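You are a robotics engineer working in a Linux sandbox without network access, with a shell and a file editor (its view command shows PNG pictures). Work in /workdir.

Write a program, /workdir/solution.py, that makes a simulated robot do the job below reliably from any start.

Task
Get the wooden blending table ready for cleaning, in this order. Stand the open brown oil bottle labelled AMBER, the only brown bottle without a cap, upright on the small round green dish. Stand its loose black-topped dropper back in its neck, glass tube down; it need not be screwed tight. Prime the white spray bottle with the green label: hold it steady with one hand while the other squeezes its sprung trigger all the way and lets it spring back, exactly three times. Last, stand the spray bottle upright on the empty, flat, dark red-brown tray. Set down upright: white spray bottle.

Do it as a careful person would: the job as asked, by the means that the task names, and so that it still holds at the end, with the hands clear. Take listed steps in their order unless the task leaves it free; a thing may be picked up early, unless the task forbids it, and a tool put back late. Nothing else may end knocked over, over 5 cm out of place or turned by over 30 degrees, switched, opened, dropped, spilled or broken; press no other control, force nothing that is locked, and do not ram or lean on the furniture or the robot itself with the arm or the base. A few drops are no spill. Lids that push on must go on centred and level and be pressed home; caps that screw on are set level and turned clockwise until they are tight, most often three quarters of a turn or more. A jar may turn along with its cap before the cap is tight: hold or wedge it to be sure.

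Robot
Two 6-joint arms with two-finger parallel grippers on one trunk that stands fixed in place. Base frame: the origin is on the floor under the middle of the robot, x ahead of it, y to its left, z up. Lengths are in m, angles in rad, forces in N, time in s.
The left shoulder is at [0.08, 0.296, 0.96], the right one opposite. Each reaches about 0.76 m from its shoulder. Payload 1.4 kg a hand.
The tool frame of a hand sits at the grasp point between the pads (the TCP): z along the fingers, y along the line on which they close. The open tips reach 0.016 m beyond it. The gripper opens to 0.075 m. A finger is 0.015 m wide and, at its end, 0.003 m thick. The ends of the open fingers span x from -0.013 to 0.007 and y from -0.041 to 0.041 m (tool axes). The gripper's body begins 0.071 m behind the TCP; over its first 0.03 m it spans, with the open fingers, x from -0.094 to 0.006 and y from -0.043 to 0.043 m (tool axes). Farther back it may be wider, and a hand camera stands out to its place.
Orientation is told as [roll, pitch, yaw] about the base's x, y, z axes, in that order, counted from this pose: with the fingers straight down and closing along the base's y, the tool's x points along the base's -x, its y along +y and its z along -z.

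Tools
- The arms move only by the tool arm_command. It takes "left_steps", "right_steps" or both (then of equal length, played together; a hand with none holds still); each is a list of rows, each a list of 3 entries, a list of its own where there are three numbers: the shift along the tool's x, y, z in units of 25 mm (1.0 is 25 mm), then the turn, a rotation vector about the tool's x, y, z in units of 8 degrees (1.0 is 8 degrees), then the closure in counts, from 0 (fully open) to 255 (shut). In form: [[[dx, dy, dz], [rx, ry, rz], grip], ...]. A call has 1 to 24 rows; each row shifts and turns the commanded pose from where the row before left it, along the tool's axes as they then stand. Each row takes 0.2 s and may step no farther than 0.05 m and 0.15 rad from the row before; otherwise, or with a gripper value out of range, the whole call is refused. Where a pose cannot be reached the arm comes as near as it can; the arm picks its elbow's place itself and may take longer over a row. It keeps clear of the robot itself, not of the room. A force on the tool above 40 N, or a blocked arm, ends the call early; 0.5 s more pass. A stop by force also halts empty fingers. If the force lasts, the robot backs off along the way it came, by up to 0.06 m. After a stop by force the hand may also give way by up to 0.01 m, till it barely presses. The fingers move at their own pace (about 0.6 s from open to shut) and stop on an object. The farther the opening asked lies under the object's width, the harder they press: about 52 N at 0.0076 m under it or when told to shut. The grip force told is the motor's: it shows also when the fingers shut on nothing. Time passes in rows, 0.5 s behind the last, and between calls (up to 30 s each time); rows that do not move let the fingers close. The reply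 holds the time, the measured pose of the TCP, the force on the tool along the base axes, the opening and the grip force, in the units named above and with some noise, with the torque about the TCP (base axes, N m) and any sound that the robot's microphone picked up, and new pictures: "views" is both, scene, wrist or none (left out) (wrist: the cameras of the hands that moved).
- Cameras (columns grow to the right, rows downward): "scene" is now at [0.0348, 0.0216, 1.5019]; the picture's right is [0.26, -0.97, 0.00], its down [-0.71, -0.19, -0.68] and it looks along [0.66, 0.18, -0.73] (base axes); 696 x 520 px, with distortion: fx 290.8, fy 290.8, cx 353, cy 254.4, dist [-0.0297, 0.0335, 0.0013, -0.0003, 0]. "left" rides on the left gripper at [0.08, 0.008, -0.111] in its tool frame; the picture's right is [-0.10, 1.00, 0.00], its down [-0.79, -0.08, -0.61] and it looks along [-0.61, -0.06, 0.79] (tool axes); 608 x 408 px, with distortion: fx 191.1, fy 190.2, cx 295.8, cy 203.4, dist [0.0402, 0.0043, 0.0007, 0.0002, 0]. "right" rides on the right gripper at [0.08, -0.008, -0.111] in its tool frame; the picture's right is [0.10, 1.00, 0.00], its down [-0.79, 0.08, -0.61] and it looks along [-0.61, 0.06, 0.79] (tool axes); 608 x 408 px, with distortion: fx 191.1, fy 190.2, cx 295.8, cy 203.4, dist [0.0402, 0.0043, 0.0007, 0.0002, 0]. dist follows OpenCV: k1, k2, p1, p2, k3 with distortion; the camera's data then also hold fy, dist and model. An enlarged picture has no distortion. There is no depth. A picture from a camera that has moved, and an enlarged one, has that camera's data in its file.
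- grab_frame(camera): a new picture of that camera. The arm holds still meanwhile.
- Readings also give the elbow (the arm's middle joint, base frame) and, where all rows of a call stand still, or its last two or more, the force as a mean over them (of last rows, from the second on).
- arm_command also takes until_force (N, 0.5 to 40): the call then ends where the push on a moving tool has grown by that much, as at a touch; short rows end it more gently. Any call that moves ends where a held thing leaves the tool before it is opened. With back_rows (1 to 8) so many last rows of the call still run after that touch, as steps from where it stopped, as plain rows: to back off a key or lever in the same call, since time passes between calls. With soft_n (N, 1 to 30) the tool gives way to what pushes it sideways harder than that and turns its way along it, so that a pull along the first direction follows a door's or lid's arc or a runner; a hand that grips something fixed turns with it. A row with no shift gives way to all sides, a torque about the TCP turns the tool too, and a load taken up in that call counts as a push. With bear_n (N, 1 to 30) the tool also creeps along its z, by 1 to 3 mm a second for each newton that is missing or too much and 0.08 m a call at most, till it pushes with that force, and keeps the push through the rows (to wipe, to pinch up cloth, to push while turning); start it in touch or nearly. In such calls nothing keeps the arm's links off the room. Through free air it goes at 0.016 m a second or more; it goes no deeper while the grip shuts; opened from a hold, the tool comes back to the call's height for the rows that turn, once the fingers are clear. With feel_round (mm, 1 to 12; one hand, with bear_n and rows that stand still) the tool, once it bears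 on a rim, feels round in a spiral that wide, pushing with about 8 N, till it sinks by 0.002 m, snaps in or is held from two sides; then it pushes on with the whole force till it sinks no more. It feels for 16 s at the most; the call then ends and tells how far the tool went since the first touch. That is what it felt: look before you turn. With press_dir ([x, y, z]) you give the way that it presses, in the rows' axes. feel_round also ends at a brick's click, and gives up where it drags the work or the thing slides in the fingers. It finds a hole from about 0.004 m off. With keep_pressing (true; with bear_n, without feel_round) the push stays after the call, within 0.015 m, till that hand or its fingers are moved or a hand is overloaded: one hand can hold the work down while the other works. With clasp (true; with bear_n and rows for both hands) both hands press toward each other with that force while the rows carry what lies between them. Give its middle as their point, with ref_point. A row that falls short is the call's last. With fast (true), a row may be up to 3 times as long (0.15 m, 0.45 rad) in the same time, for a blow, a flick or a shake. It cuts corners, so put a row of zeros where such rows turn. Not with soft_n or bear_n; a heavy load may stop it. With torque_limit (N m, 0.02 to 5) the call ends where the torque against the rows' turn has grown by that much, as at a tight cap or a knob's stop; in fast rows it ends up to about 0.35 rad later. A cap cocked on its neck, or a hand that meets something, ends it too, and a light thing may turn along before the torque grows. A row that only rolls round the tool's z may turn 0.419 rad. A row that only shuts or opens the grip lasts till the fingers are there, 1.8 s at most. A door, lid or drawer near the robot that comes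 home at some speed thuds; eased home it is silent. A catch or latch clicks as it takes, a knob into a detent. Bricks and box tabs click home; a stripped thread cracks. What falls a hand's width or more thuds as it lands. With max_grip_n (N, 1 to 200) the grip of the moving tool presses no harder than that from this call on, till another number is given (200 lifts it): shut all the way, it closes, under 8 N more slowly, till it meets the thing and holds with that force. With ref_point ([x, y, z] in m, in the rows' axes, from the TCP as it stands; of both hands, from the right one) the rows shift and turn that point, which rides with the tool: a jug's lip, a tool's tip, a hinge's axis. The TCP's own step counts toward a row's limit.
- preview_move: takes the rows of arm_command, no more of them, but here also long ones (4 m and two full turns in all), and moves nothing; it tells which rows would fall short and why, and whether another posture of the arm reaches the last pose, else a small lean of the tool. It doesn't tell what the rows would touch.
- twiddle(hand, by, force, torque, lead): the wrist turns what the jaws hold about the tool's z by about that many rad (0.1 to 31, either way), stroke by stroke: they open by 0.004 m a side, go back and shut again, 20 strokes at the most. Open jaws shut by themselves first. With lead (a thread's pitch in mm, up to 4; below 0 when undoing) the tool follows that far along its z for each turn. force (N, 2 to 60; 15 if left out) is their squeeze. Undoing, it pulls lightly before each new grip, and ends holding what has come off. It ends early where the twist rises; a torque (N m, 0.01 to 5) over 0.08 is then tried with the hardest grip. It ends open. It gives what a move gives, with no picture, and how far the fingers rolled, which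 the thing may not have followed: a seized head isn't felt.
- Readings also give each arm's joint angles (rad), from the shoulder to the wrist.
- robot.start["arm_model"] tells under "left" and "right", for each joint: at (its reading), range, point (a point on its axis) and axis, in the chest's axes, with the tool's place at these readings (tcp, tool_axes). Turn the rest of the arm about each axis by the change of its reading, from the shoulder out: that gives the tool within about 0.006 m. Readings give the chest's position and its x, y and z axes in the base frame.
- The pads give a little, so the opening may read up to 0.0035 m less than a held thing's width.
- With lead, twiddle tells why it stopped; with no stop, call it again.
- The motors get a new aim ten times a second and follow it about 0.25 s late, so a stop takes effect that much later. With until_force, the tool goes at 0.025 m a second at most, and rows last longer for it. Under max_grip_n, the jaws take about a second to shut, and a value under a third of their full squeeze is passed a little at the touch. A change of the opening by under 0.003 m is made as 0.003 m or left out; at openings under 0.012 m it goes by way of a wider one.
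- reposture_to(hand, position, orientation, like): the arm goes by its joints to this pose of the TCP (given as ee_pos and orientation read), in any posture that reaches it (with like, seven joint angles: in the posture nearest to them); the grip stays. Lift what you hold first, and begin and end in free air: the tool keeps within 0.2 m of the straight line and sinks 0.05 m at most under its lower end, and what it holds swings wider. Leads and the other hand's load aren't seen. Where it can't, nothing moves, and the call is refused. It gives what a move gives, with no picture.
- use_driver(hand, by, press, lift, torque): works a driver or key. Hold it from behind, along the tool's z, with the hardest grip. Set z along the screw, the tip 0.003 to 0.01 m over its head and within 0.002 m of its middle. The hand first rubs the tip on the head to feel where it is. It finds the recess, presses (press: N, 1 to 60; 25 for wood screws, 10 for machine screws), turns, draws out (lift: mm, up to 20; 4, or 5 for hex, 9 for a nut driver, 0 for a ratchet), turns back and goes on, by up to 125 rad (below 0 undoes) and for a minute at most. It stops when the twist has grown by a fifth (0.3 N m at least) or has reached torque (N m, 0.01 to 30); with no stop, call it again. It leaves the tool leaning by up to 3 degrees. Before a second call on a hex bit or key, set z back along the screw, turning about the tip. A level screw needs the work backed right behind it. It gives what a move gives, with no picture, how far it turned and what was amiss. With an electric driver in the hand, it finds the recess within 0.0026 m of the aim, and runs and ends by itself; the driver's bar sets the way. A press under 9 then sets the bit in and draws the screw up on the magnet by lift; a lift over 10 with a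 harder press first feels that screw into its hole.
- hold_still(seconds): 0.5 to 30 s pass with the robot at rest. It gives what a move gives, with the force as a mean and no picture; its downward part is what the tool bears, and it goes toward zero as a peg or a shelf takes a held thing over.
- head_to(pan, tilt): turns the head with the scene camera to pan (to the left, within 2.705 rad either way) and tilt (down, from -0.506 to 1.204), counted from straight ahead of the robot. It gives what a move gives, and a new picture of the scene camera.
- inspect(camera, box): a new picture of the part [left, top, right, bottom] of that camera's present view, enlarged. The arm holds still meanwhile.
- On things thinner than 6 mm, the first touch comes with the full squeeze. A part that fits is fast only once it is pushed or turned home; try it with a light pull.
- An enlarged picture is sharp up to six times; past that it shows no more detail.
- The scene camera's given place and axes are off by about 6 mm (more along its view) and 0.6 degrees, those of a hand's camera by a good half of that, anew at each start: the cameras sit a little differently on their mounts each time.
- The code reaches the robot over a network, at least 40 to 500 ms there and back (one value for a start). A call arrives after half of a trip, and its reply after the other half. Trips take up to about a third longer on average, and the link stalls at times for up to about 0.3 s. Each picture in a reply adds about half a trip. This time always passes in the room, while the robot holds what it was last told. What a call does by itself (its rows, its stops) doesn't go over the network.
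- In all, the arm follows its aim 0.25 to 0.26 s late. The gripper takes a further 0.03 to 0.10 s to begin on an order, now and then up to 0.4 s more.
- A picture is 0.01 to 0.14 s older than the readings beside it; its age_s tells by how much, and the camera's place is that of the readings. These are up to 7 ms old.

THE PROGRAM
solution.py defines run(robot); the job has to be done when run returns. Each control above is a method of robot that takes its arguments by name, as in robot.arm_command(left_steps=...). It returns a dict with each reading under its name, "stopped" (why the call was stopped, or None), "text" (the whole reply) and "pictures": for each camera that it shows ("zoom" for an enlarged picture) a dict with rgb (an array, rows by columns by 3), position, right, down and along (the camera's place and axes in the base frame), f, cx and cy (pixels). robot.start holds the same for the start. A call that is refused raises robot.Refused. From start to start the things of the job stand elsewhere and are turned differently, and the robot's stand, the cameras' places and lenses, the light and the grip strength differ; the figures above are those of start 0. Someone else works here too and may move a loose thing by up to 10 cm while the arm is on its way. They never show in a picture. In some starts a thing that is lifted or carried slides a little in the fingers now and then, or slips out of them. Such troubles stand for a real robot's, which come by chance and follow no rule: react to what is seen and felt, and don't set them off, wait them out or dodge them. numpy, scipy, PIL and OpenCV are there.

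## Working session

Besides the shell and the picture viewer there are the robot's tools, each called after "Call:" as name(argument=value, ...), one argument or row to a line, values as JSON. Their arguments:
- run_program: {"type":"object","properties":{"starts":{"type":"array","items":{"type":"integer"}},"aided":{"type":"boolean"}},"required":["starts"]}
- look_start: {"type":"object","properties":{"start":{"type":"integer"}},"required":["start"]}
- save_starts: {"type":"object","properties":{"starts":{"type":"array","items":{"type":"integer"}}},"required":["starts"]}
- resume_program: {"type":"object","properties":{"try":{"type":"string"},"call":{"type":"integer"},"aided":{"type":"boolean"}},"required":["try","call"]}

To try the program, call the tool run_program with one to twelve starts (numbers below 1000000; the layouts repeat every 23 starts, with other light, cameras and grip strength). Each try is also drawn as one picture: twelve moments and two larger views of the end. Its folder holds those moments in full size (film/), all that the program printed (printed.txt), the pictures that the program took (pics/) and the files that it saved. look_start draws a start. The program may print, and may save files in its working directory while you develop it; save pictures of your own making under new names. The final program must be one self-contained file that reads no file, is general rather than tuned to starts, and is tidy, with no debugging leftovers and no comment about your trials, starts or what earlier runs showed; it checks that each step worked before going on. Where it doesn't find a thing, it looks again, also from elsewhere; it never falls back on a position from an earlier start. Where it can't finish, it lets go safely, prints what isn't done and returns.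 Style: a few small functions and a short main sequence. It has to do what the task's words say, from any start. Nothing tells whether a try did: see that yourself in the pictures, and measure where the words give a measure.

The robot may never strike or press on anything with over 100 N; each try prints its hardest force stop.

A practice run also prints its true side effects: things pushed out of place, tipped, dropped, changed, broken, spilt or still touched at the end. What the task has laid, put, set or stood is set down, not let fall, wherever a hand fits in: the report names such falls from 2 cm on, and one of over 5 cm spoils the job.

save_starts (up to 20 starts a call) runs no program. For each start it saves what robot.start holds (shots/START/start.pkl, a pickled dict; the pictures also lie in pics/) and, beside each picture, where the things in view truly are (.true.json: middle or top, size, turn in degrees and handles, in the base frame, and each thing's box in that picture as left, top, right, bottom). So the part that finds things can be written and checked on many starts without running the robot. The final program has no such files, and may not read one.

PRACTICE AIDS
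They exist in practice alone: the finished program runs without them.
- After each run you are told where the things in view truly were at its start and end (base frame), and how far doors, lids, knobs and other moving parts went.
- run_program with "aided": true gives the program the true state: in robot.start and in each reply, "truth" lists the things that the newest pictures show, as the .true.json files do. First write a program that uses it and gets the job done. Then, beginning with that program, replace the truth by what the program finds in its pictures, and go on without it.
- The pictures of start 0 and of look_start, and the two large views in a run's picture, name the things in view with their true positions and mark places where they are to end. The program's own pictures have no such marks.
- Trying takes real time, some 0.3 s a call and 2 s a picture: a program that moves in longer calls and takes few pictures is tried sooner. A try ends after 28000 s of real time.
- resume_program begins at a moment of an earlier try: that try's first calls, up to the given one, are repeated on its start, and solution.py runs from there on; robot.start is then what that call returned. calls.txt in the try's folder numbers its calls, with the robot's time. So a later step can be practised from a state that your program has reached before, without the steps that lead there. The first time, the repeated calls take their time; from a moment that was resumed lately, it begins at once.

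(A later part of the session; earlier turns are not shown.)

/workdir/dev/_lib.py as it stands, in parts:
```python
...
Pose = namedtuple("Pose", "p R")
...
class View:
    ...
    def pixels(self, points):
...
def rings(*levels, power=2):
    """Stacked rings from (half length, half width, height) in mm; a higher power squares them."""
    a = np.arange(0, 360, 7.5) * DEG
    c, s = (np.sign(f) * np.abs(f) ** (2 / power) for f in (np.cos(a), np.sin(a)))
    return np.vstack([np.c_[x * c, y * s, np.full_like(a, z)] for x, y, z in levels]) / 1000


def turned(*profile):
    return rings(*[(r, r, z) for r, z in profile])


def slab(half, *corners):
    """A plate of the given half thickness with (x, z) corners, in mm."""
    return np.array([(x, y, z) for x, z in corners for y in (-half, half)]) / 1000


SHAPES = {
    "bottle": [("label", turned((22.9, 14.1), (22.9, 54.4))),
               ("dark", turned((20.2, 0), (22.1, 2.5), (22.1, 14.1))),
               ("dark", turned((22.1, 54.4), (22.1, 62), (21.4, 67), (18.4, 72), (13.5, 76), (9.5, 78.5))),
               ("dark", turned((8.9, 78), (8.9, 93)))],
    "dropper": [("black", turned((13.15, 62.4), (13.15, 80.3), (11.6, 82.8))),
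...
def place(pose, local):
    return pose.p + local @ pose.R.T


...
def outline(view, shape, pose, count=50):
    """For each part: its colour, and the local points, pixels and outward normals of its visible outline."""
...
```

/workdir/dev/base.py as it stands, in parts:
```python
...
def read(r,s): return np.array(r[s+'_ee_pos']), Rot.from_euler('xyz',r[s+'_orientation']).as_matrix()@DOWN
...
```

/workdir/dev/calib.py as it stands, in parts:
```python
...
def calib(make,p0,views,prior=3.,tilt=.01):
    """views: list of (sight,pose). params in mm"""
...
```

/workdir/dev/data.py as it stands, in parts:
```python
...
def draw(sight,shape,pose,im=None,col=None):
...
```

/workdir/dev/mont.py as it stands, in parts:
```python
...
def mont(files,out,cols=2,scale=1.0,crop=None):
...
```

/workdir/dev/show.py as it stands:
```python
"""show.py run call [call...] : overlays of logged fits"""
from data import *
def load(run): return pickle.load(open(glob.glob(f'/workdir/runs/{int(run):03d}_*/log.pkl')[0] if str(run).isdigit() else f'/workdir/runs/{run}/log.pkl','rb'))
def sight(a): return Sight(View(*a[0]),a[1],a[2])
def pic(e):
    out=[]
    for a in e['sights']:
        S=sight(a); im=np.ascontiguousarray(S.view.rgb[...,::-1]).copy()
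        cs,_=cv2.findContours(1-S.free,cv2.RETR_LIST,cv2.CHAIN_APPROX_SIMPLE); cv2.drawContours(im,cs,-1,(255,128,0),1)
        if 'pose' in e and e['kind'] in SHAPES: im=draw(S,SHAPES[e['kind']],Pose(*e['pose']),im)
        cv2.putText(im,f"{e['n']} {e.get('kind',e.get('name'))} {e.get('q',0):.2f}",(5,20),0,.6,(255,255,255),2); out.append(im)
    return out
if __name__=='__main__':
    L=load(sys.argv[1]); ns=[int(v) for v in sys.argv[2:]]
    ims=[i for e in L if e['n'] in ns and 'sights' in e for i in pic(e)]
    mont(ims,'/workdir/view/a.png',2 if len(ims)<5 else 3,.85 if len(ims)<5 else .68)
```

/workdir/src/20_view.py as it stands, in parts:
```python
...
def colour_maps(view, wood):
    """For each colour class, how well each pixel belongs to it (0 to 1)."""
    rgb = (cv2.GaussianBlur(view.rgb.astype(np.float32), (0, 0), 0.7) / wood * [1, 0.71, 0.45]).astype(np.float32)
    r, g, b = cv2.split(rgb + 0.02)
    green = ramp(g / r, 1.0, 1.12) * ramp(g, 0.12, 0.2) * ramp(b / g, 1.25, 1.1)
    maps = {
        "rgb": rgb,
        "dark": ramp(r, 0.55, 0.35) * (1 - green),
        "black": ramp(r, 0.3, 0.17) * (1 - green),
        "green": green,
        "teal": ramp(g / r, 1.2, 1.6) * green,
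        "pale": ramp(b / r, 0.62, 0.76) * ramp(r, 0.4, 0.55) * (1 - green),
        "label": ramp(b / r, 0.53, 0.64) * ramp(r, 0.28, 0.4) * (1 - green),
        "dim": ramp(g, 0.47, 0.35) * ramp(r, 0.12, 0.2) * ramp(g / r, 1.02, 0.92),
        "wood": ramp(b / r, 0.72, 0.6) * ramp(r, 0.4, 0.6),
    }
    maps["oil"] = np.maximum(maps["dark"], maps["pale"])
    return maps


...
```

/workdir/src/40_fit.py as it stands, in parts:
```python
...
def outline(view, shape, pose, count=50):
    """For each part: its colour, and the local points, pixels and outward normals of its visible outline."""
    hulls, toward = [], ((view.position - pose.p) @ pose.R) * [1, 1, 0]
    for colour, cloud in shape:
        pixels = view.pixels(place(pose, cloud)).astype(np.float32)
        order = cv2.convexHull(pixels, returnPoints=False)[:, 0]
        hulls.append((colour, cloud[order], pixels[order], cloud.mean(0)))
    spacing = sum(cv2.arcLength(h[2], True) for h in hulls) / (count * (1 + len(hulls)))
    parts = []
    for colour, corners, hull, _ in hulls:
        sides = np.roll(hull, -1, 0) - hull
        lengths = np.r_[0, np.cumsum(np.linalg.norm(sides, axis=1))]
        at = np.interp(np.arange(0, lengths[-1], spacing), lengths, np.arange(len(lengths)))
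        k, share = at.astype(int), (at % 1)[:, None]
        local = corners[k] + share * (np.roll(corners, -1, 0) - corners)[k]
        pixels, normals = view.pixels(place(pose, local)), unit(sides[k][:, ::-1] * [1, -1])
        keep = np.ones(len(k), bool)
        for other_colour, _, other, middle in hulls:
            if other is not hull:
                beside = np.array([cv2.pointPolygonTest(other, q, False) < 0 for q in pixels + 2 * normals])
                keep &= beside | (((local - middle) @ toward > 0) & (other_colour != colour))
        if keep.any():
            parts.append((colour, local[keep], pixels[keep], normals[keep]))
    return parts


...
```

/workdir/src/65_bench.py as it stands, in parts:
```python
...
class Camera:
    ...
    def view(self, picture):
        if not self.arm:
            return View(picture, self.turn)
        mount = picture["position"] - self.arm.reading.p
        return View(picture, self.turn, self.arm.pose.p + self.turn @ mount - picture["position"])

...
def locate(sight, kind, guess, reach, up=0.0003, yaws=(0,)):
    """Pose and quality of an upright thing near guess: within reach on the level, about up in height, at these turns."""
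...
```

```bash
cd /workdir; cat > dev/p.sh <<'E'
#!/bin/bash
# p.sh RUN [pattern]: key lines of a run's logs
D='PLAN|SETBACK|COLLAR|PINCH|HAND|lowered|unseen \[.[a-z]|Done|Not done|Error|line |TEXT'
for d in /workdir/runs/$(printf %03d $1)_*; do echo "== $d"; grep -E "${2:-$D}" $d/printed.txt | cut -c1-170; done
E
dev/p.sh 16 | head -70
```

```text
== /workdir/runs/016_start11
#8 t9 PLAN bottle -> dish left z0.056 p35 h-0->-10 [0.639 0.179] [0.45  0.234]
#13 t16 HAND left shift [-22.1   3.5   4.3] turn [ 0.7 -2.   0.9]
#27 t34 HAND left shift [-23.8   3.3   6.3] turn [ 0.3 -2.4  1.3]
#39 t44 lowered to [ 0.8 -0.3  3.5]
#48 t52 PLAN dropper -> bottle left z0.076 p40 h-0->-20 [0.567 0.297] [0.453 0.231]
#53 t58 HAND left shift [-23.   -0.2   9.2] turn [ 0.3 -2.   1.1]
#68 t77 HAND left shift [-19.4   1.6   4.5] turn [-0.4 -2.3  1.5]
#97 t94 COLLAR True true [ 0.  0. 29.] 0 0
#112 t112 HAND left shift [-10.7  55.   16.1] turn [-0.7 -0.8  3.2]
#131 t133 SETBACK the spray is not in front of the hand
#145 t153 PLAN spray -> None left z0.188 p0 h-42->-15 [ 0.561 -0.023] [ 0.57 -0.03]
#150 t163 SETBACK the spray is not in front of the hand
#159 t173 PLAN spray -> None left z0.188 p0 h-41->-15 [ 0.565 -0.023] [ 0.57 -0.03]
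#164 t183 HAND left shift [-20.7   8.6  -3.4] turn [ 0.2 -2.1  2. ]
#170 t190 SETBACK the spray is not in front of the hand
#179 t199 PLAN spray -> None left z0.188 p0 h-43->-15 [ 0.562 -0.023] [ 0.57 -0.03]
#184 t209 HAND left shift [-24.3   7.2  -1.8] turn [-0.3 -2.1  1.9]
#189 t214 SETBACK the spray is not in front of the hand
#198 t223 PLAN spray -> None left z0.188 p0 h-41->-15 [ 0.563 -0.023] [ 0.57 -0.03]
#203 t233 HAND left shift [-21.2   7.6  -1.5] turn [ 0.1 -2.1  2.1]
#209 t238 SETBACK the spray is not in front of the hand
#218 t248 PLAN spray -> None left z0.188 p0 h-41->-15 [ 0.562 -0.022] [ 0.57 -0.03]
#223 t257 HAND left shift [-22.1   8.8  -1. ] turn [ 0.1 -2.   2. ]
#229 t263 SETBACK the spray is not in front of the hand
#238 t273 PLAN spray -> None left z0.188 p0 h-41->-15 [ 0.563 -0.023] [ 0.57 -0.03]
#243 t282 HAND left shift [-21.1   8.1  -2.3] turn [ 0.2 -2.2  2.1]
#248 t287 SETBACK the spray is not in front of the hand
#257 t296 PLAN spray -> None left z0.188 p0 h-41->-15 [ 0.563 -0.023] [ 0.57 -0.03]
#262 t306 HAND left shift [-21.5   7.9  -0.6] turn [ 0.1 -2.   2.1]
#268 t312 SETBACK the spray is not in front of the hand
#277 t321 PLAN spray -> None left z0.188 p0 h-41->-15 [ 0.561 -0.022] [ 0.57 -0.03]
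#282 t331 HAND left shift [-22.8   8.   -1. ] turn [ 0.1 -2.1  2.2]
#287 t336 SETBACK the spray is not in front of the hand
#296 t345 PLAN spray -> None left z0.188 p0 h-41->-15 [ 0.56  -0.022] [ 0.57 -0.03]
#301 t354 HAND left shift [-24.3   6.7  -0.5] turn [-0.  -2.1  1.9]
#306 t360 SETBACK the spray is not in front of the hand
#315 t369 PLAN spray -> None left z0.188 p0 h-41->-15 [ 0.563 -0.022] [ 0.57 -0.03]
#320 t378 HAND left shift [-20.9   8.   -1.1] turn [ 0.1 -2.1  2.3]
#325 t384 SETBACK the spray is not in front of the hand
#334 t393 PLAN spray -> None left z0.188 p0 h-41->-15 [ 0.562 -0.023] [ 0.57 -0.03]
#339 t402 HAND left shift [-20.8   5.9   0.2] turn [ 0.2 -2.1  2.2]
#344 t407 SETBACK the spray is not in front of the hand
#353 t417 PLAN spray -> None left z0.188 p0 h-42->-15 [ 0.565 -0.022] [ 0.57 -0.03]
#358 t426 HAND left shift [-18.7   6.7  -0.5] turn [ 0.1 -2.1  2.1]
#363 t431 SETBACK the spray is not in front of the hand
#372 t441 PLAN spray -> None left z0.188 p0 h-42->-15 [ 0.564 -0.021] [ 0.57 -0.03]
#377 t450 HAND left shift [-20.8   7.8  -0. ] turn [ 0. -2.  2.]
#382 t456 SETBACK the spray is not in front of the hand
Not done: prime the spray bottle; stand the spray bottle on the tray
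```

View /workdir/runs/016_start11/film.png

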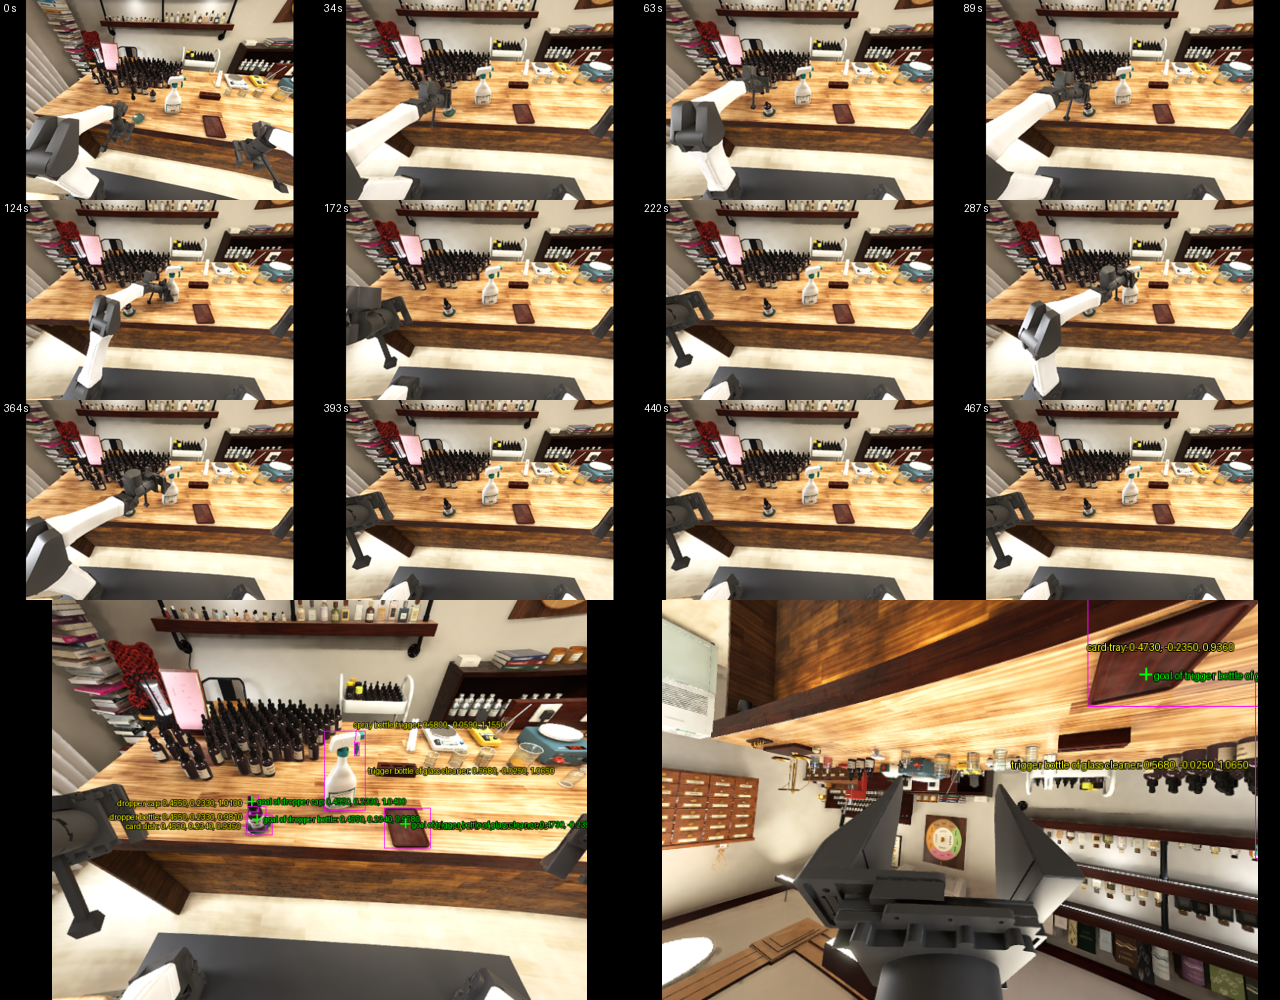

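```bash
cd /workdir; grep -E '^#(10[0-9]|11[0-9]|13[01]|14[0-9]|150|16[0-9]|170) ' runs/016_start11/printed.txt | grep -E 'spray' | cut -c1-150; cd dev; python show.py 16 110 112 131 150 164 170
```

```text
#102 t102   locate spray q0.72 -guess [ 1.7 -0.6  0. ] -true [-3.3 -0.8 -0. ] lean 0.1/0 yaw -77/-77
#110 t112   locate spray q0.70 -guess [ 0.  -0.1  0. ] -true [-3.3 -0.9 -0. ] lean 0.1/0 yaw -77/-77
#112 t112   locate spray q0.39 -guess [ -9.6 -53.1 -10.9] -true [-12.9 -53.8 -10.9] lean 0.1/0 yaw -80/-77
#131 t133   locate spray q0.19 -guess [-24.6 -46.9   1. ] -true [-39.8   5.4   1. ] lean 0.1/0 yaw -66/-84
#131 t133 SETBACK the spray is not in front of the hand
#140 t153   locate spray q0.23 -guess [ -2.4 -36.2   0. ] -true [-10.7  11.3  -0. ] lean 0.1/0 yaw 143/-71
#141 t153   locate spray q0.71 -guess [ -3.2 -10.7  -0. ] -true [-6.2  2.2 -0. ] lean 0.0/0 yaw -72/-71
#145 t153 PLAN spray -> None left z0.188 p0 h-42->-15 [ 0.561 -0.023] [ 0.57 -0.03]
#148 t163   locate spray q0.62 -guess [ 0.1  0.1 -0.1] -true [-6.1  2.2 -0.1] lean 0.1/0 yaw -72/-71
#150 t163   locate spray q0.20 -guess [51.1  1.5  3.1] -true [44.9  3.7  3.1] lean 0.0/0 yaw -61/-71
#150 t163 SETBACK the spray is not in front of the hand
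#162 t183   locate spray q0.64 -guess [-0.  0. -0.] -true [-2.5  1.5 -0.1] lean 0.1/0 yaw -71/-71
#164 t183   locate spray q0.39 -guess [-3.  53.8 18.9] -true [-5.5 55.4 18.9] lean 0.1/0 yaw -70/-71
#170 t190   locate spray q0.01 -guess [0. 0. 0.] -true [-2.5  1.6 -0.1] lean 0.1/0 yaw -71/-71
#170 t190 SETBACK the spray is not in front of the hand
```

View /workdir/view/a.png

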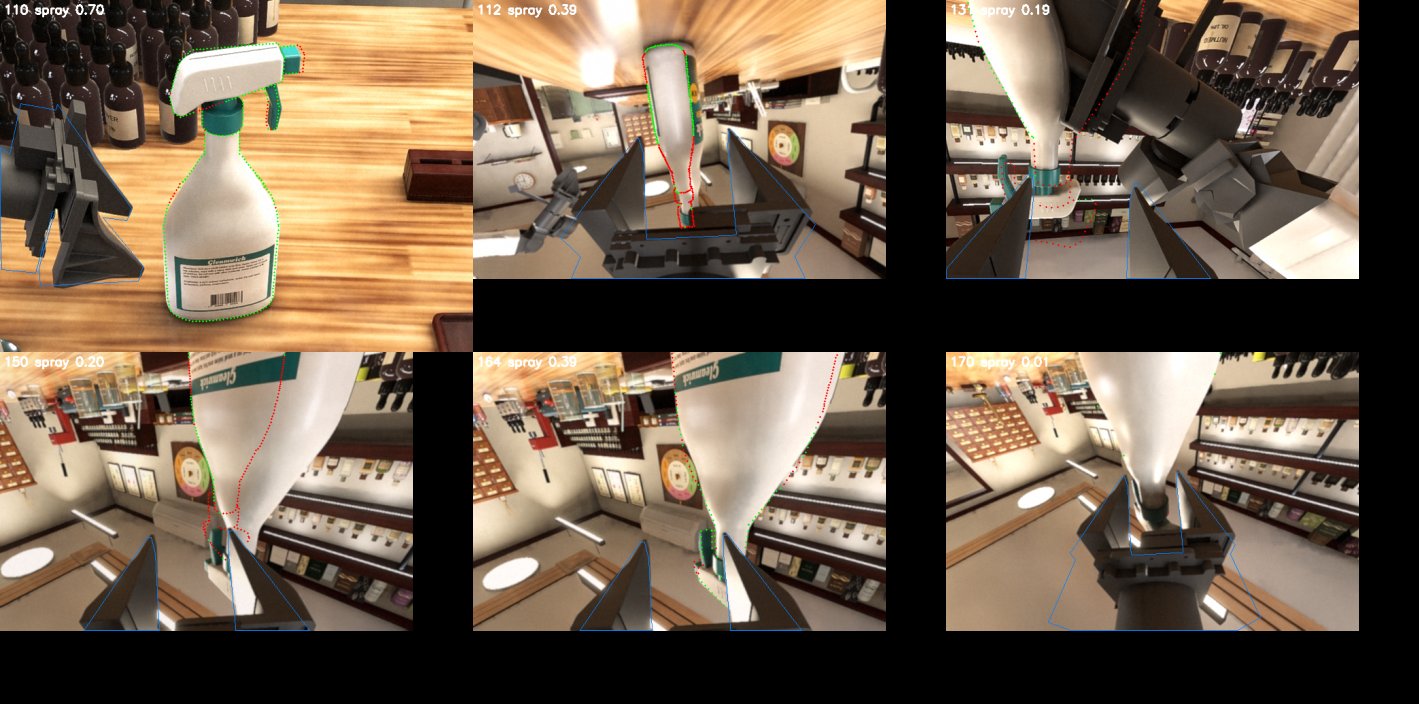

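```bash
cd /workdir
cat dev/calib.py; cd dev; cat > v3.py <<'E'
from show import *
L=load(16); ims=[]
for n in (2,110,141):
  for e in L:
    if e['n']==n and e.get('kind')=='spray':
        S=sight(e['sights'][0]); p=Pose(*e['pose']); c=S.view.pixels(place(p,np.array([.01,0,.23]))).astype(int)
        k=4; x0,y0=max(c[0]-110,0),max(c[1]-80,0)
        im=cv2.resize(S.view.rgb[y0:y0+170,x0:x0+220,::-1],None,fx=k,fy=k,interpolation=cv2.INTER_CUBIC)
        for col,_,px,_ in outline(S.view,SHAPES['spray'],p,150):
            for q in px: cv2.circle(im,tuple(np.round((q-[x0,y0]+.5)*k).astype(int)),1,(0,0,255) if col=='teal' else (255,0,0),-1)
        ims.append(im)
for e in L:
    if e['n']==131 and e.get('kind')=='spray':
        S=sight(e['sights'][0]); ims.append(cv2.resize(S.view.rgb[190:360,30:250,::-1],None,fx=4,fy=4,interpolation=cv2.INTER_CUBIC))
mont(ims,'/workdir/view/a.png',2,.8)
E
python v3.py
```

```text
from show import *
def calib(make,p0,views,prior=3.,tilt=.01):
    """views: list of (sight,pose). params in mm"""
    p=np.array(p0,float); poses=[v[1] for v in views]
    for width in (6,4,3,2,2,2):
        sh=make(p); E=[]
        for (S,_),g in zip(views,poses):
            local,hit,n,sure=edges(S,sh,g,width)
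            allp=np.vstack([c for _,c in sh]); 
            # displacement of each outline point per parameter: nearest vertices
            D=[]
            idx=np.argsort(np.linalg.norm(local[:,None]-allp,axis=2),1)[:,:1][:,0]
            for i in range(len(p)):
                q=p.copy(); q[i]+=1; D.append((np.vstack([c for _,c in make(q)])-allp)[idx])
            E.append((local,hit,n,sure,np.array(D)))
        def res(x):
            out=[(p+x[:len(p)]-p0)/prior]
            for k,((S,_),g,(local,hit,n,sure,D)) in enumerate(zip(views,poses,E)):
                y=x[len(p)+6*k:][:6]; P=Pose(g.p+y[:3]/1000,rot(y[3:]/100)@g.R)
                out+= [sure*((S.view.pixels(place(P,local+np.tensordot(x[:len(p)],D,1)))-hit)*n).sum(1)/2, y[:3]/20, (y[3:]/100+rotvec(g.R@views[k][1].R.T))/tilt]
            return np.hstack(out)
        x=least_squares(res,np.zeros(len(p)+6*len(views)),loss='soft_l1',f_scale=.5).x
        poses=[Pose(g.p+x[len(p)+6*k:][:3]/1000,rot(x[len(p)+6*k+3:][:3]/100)@g.R) for k,g in enumerate(poses)]; p=p+x[:len(p)]
    return p,poses
def bottle(p):
    R,Rl,zl,zh,r1,r2,r3,r4,rn,rf=p
    return [("pale", turned((Rl, zl), (Rl, zh))),("dark", turned((rf, 0), (R, 2.5), (R, zl))),
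      ("dark", turned((R, zh), (R, 62), (r1, 67), (r2, 72), (r3, 76), (r4, 79))),("dark", turned((rn, 79), (rn, 93)))]
if __name__=='__main__':
    from prof import rectify
    L=load(8); V=[]; p0=[22.2,22.5,14,54.5,21.3,18.8,15,10.5,8.8,20]; SHAPES['bottle']=bottle(p0)
    for e in L:
        if e['n'] in (4,12,20,24,28,33) and 'kind' in e:
            S=sight(e['sights'][0]); V.append((S,locate(S,'bottle',Pose(*e['guess']),.03,up=.015 if e['n']>4 else .0003)[0]))
    p,poses=calib(bottle,p0,V,tilt=.03); print(p)
    for P,v in zip(poses,V): print(P.p,(P.p-v[1].p)*1000,lean(P)/DEG)
    mont([draw(v[0],bottle(p),P)[20:400,200:480] for P,v in zip(poses,V)],'/workdir/view/a.png',3,1.5)
```

View /workdir/view/a.png

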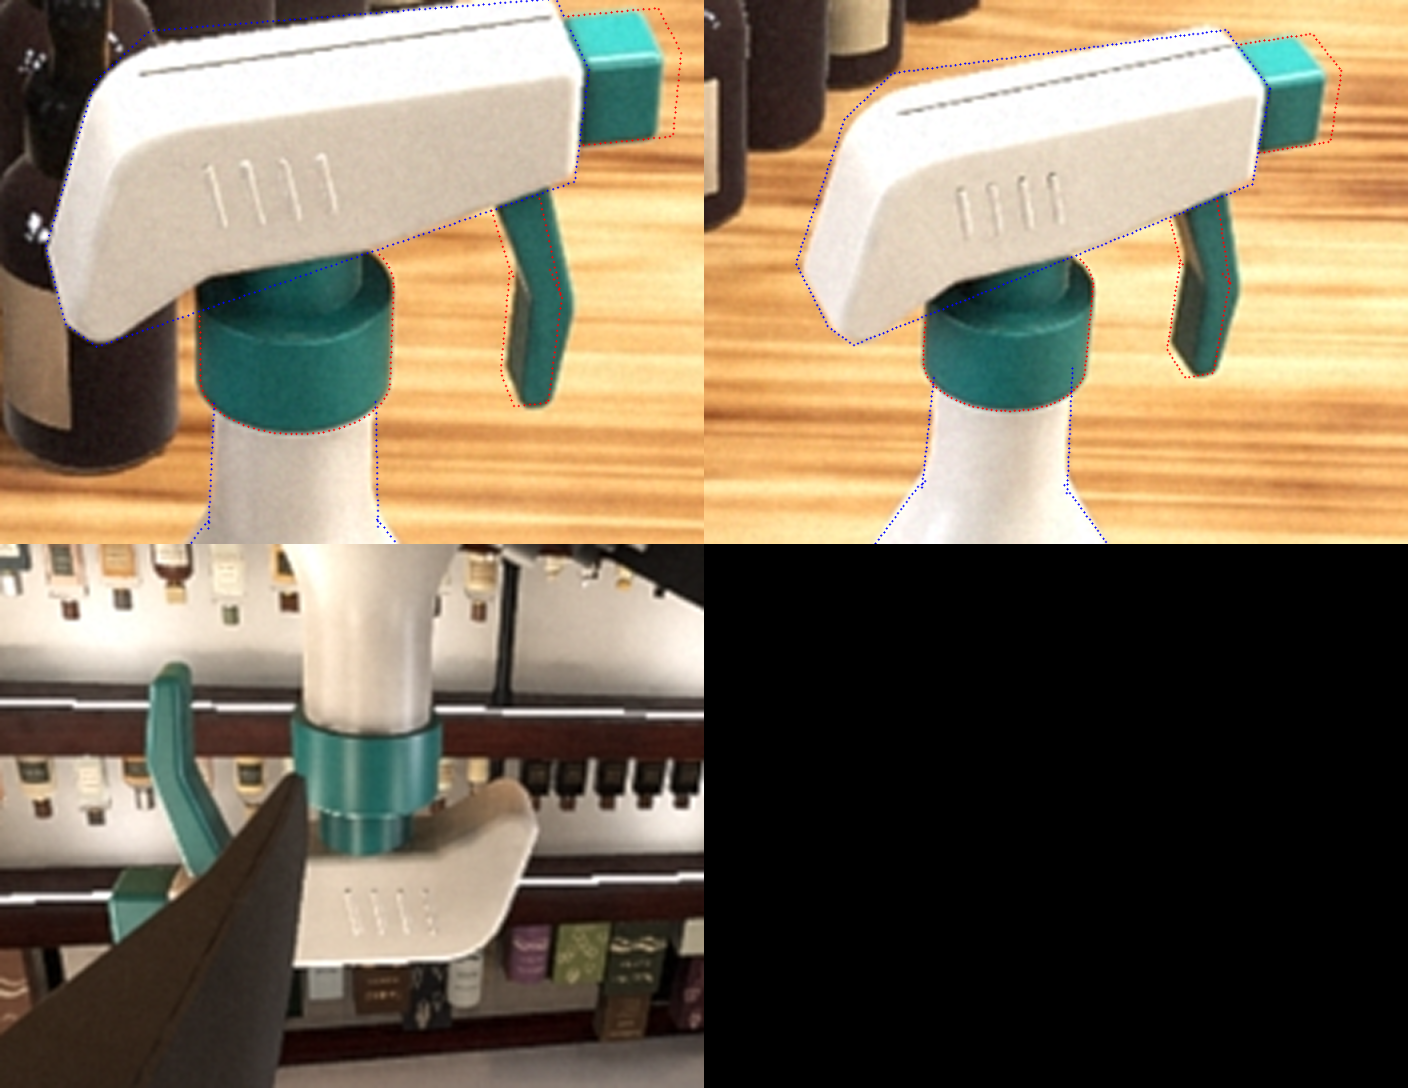

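```bash
cd /workdir; python - <<'E'
s=open('src/40_fit.py').read()
s=s.replace("at = np.interp(np.arange(0, lengths[-1], spacing), lengths, np.arange(len(lengths)))","at = np.interp(np.arange(0, lengths[-1], spacing / (4 if colour == \"teal\" else 1)), lengths, np.arange(len(lengths)))")
open('src/40_fit.py','w').write(s)
s=open('src/20_view.py').read()
s=s.replace('''    maps["oil"] = np.maximum(maps["dark"], maps["pale"])
''','''    maps["oil"] = np.maximum(maps["dark"], maps["pale"])
    maps["white"] = np.maximum(green, maps["pale"])
''')
open('src/20_view.py','w').write(s)
E
cd dev; cat > c3.py <<'E'
from calib import *
names='a0 b0 a1 b1 a2 b2 a3 b3 a4 b4 a5 b5 r6 rn rc zc0 zc1 rs ht tx0 tx1 tx2 tx3 tz tt nx nz0 nz1 nt hx hz hz2 htop'.split()
p0=[47,25,51,29,51,29,47,27.5,37,23.5,24,18,15.5,13,16,208,227,10.5,11,39.5,46,44.7,6,201,5,57,252,267,7,44,248,238,269]
def spray(p):
    a0,b0,a1,b1,a2,b2,a3,b3,a4,b4,a5,b5,r6,rn,rc,zc0,zc1,rs,ht,tx0,tx1,tx2,tx3,tz,tt,nx,nz0,nz1,nt,hx,hz,hz2,htop=p
    return [("white", rings((a0, b0, 0), (a1, b1, 6), (a2, b2, 100), (a3, b3, 120), (a4, b4, 140), power=2.8)),
              ("pale", rings((a4, b4, 140), (a5, b5, 160), (r6+1.5, r6-.5, 172), power=2.3)),
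              ("pale", turned((r6, 172), (rn, 182), (rn, zc0))),
              ("pale", slab(ht, (-37, hz2), (-20,hz2), (hx-1, hz), (hx, htop-1), (-22, htop), (-31, 261))),
              ("pale", slab(ht, (-40, 231), (-35, 226), (-20, hz2), (-37, hz2))),
              ("teal", turned((rc, zc0), (rc, zc1))),
              ("teal", turned((rs, zc1), (rs, 238))),
              ("teal", slab(tt, (tx0-tx3, 245), (tx0, 246), (tx1, 222), (tx1-tx3, 222))),
              ("teal", slab(tt, (tx1-tx3, 222), (tx1, 222), (tx2, tz), (tx2-tx3, tz))),
              ("teal", slab(nt, (45, nz0), (nx, nz0), (nx, nz1), (45, nz1)))]
SHAPES['spray']=spray(p0); V=[]
for e in load(16):
    if e.get('kind')=='spray' and e['n'] in (2,110,141,164,184,112,131):
        S=sight(e['sights'][0]); g=Pose(*e['guess']); wrist=e['k'].get('up')
        if e['n']==131: g=Pose(*e['pose'])
        P,q=locate(S,'spray',g if wrist and e['n']!=164 else Pose(*e['pose']),.032,up=.015 if wrist else .0003); print(e['n'],q,(P.p-g.p)*1000); V.append((S,P))
for s in (0,13,17):
    D=pickle.load(open(f'/workdir/runs/007_start{s}/log.pkl','rb'))
    print(type(D), (D[0].keys() if isinstance(D,list) else D.keys()))
p,poses=calib(spray,p0,V,prior=2,tilt=.02); print(dict(zip(names,p.round(1))))
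mont([draw(v[0],spray(p),P) for P,v in zip(poses,V)],'/workdir/view/a.png',3,.7)
E
python c3.py
```

```text
110 0.728084952269436 [-0.652  0.18  -0.052]
112 0.3148208423153471 [ -8.686 -14.485   0.357]
131 0.29397712125981074 [40.387 -3.34  -0.269]
141 0.7194626795125119 [ -3.732 -10.706  -0.168]
164 0.433764517979651 [-9.408 58.294 12.725]
184 0.41968894615212987 [ 3.575  1.597 -1.578]
<class 'dict'> dict_keys(['scene', 'truth', 'dropper bottle', 'card dish', 'dropper cap', 'trigger bottle of glass cleaner', 'card tray', 'left', 'right'])
<class 'dict'> dict_keys(['scene', 'truth', 'dropper bottle', 'card dish', 'dropper cap', 'trigger bottle of glass cleaner', 'card tray', 'left', 'right'])
<class 'dict'> dict_keys(['scene', 'truth', 'dropper bottle', 'card dish', 'dropper cap', 'trigger bottle of glass cleaner', 'card tray', 'left', 'right'])
{'a0': np.float64(47.1), 'b0': np.float64(23.7), 'a1': np.float64(52.7), 'b1': np.float64(25.1), 'a2': np.float64(52.6), 'b2': np.float64(28.5), 'a3': np.float64(46.5), 'b3': np.float64(24.8), 'a4': np.float64(36.1), 'b4': np.float64(21.1), 'a5': np.float64(24.1), 'b5': np.float64(21.0), 'r6': np.float64(17.7), 'rn': np.float64(10.5), 'rc': np.float64(16.1), 'zc0': np.float64(210.9), 'zc1': np.float64(227.4), 'rs': np.float64(15.6), 'ht': np.float64(11.4), 'tx0': np.float64(40.4), 'tx1': np.float64(46.4), 'tx2': np.float64(44.0), 'tx3': np.float64(5.3), 'tz': np.float64(203.0), 'tt': np.float64(4.6), 'nx': np.float64(56.7), 'nz0': np.float64(254.6), 'nz1': np.float64(269.2), 'nt': np.float64(7.1), 'hx': np.float64(43.4), 'hz': np.float64(251.2), 'hz2': np.float64(238.2), 'htop': np.float64(270.0)}
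```

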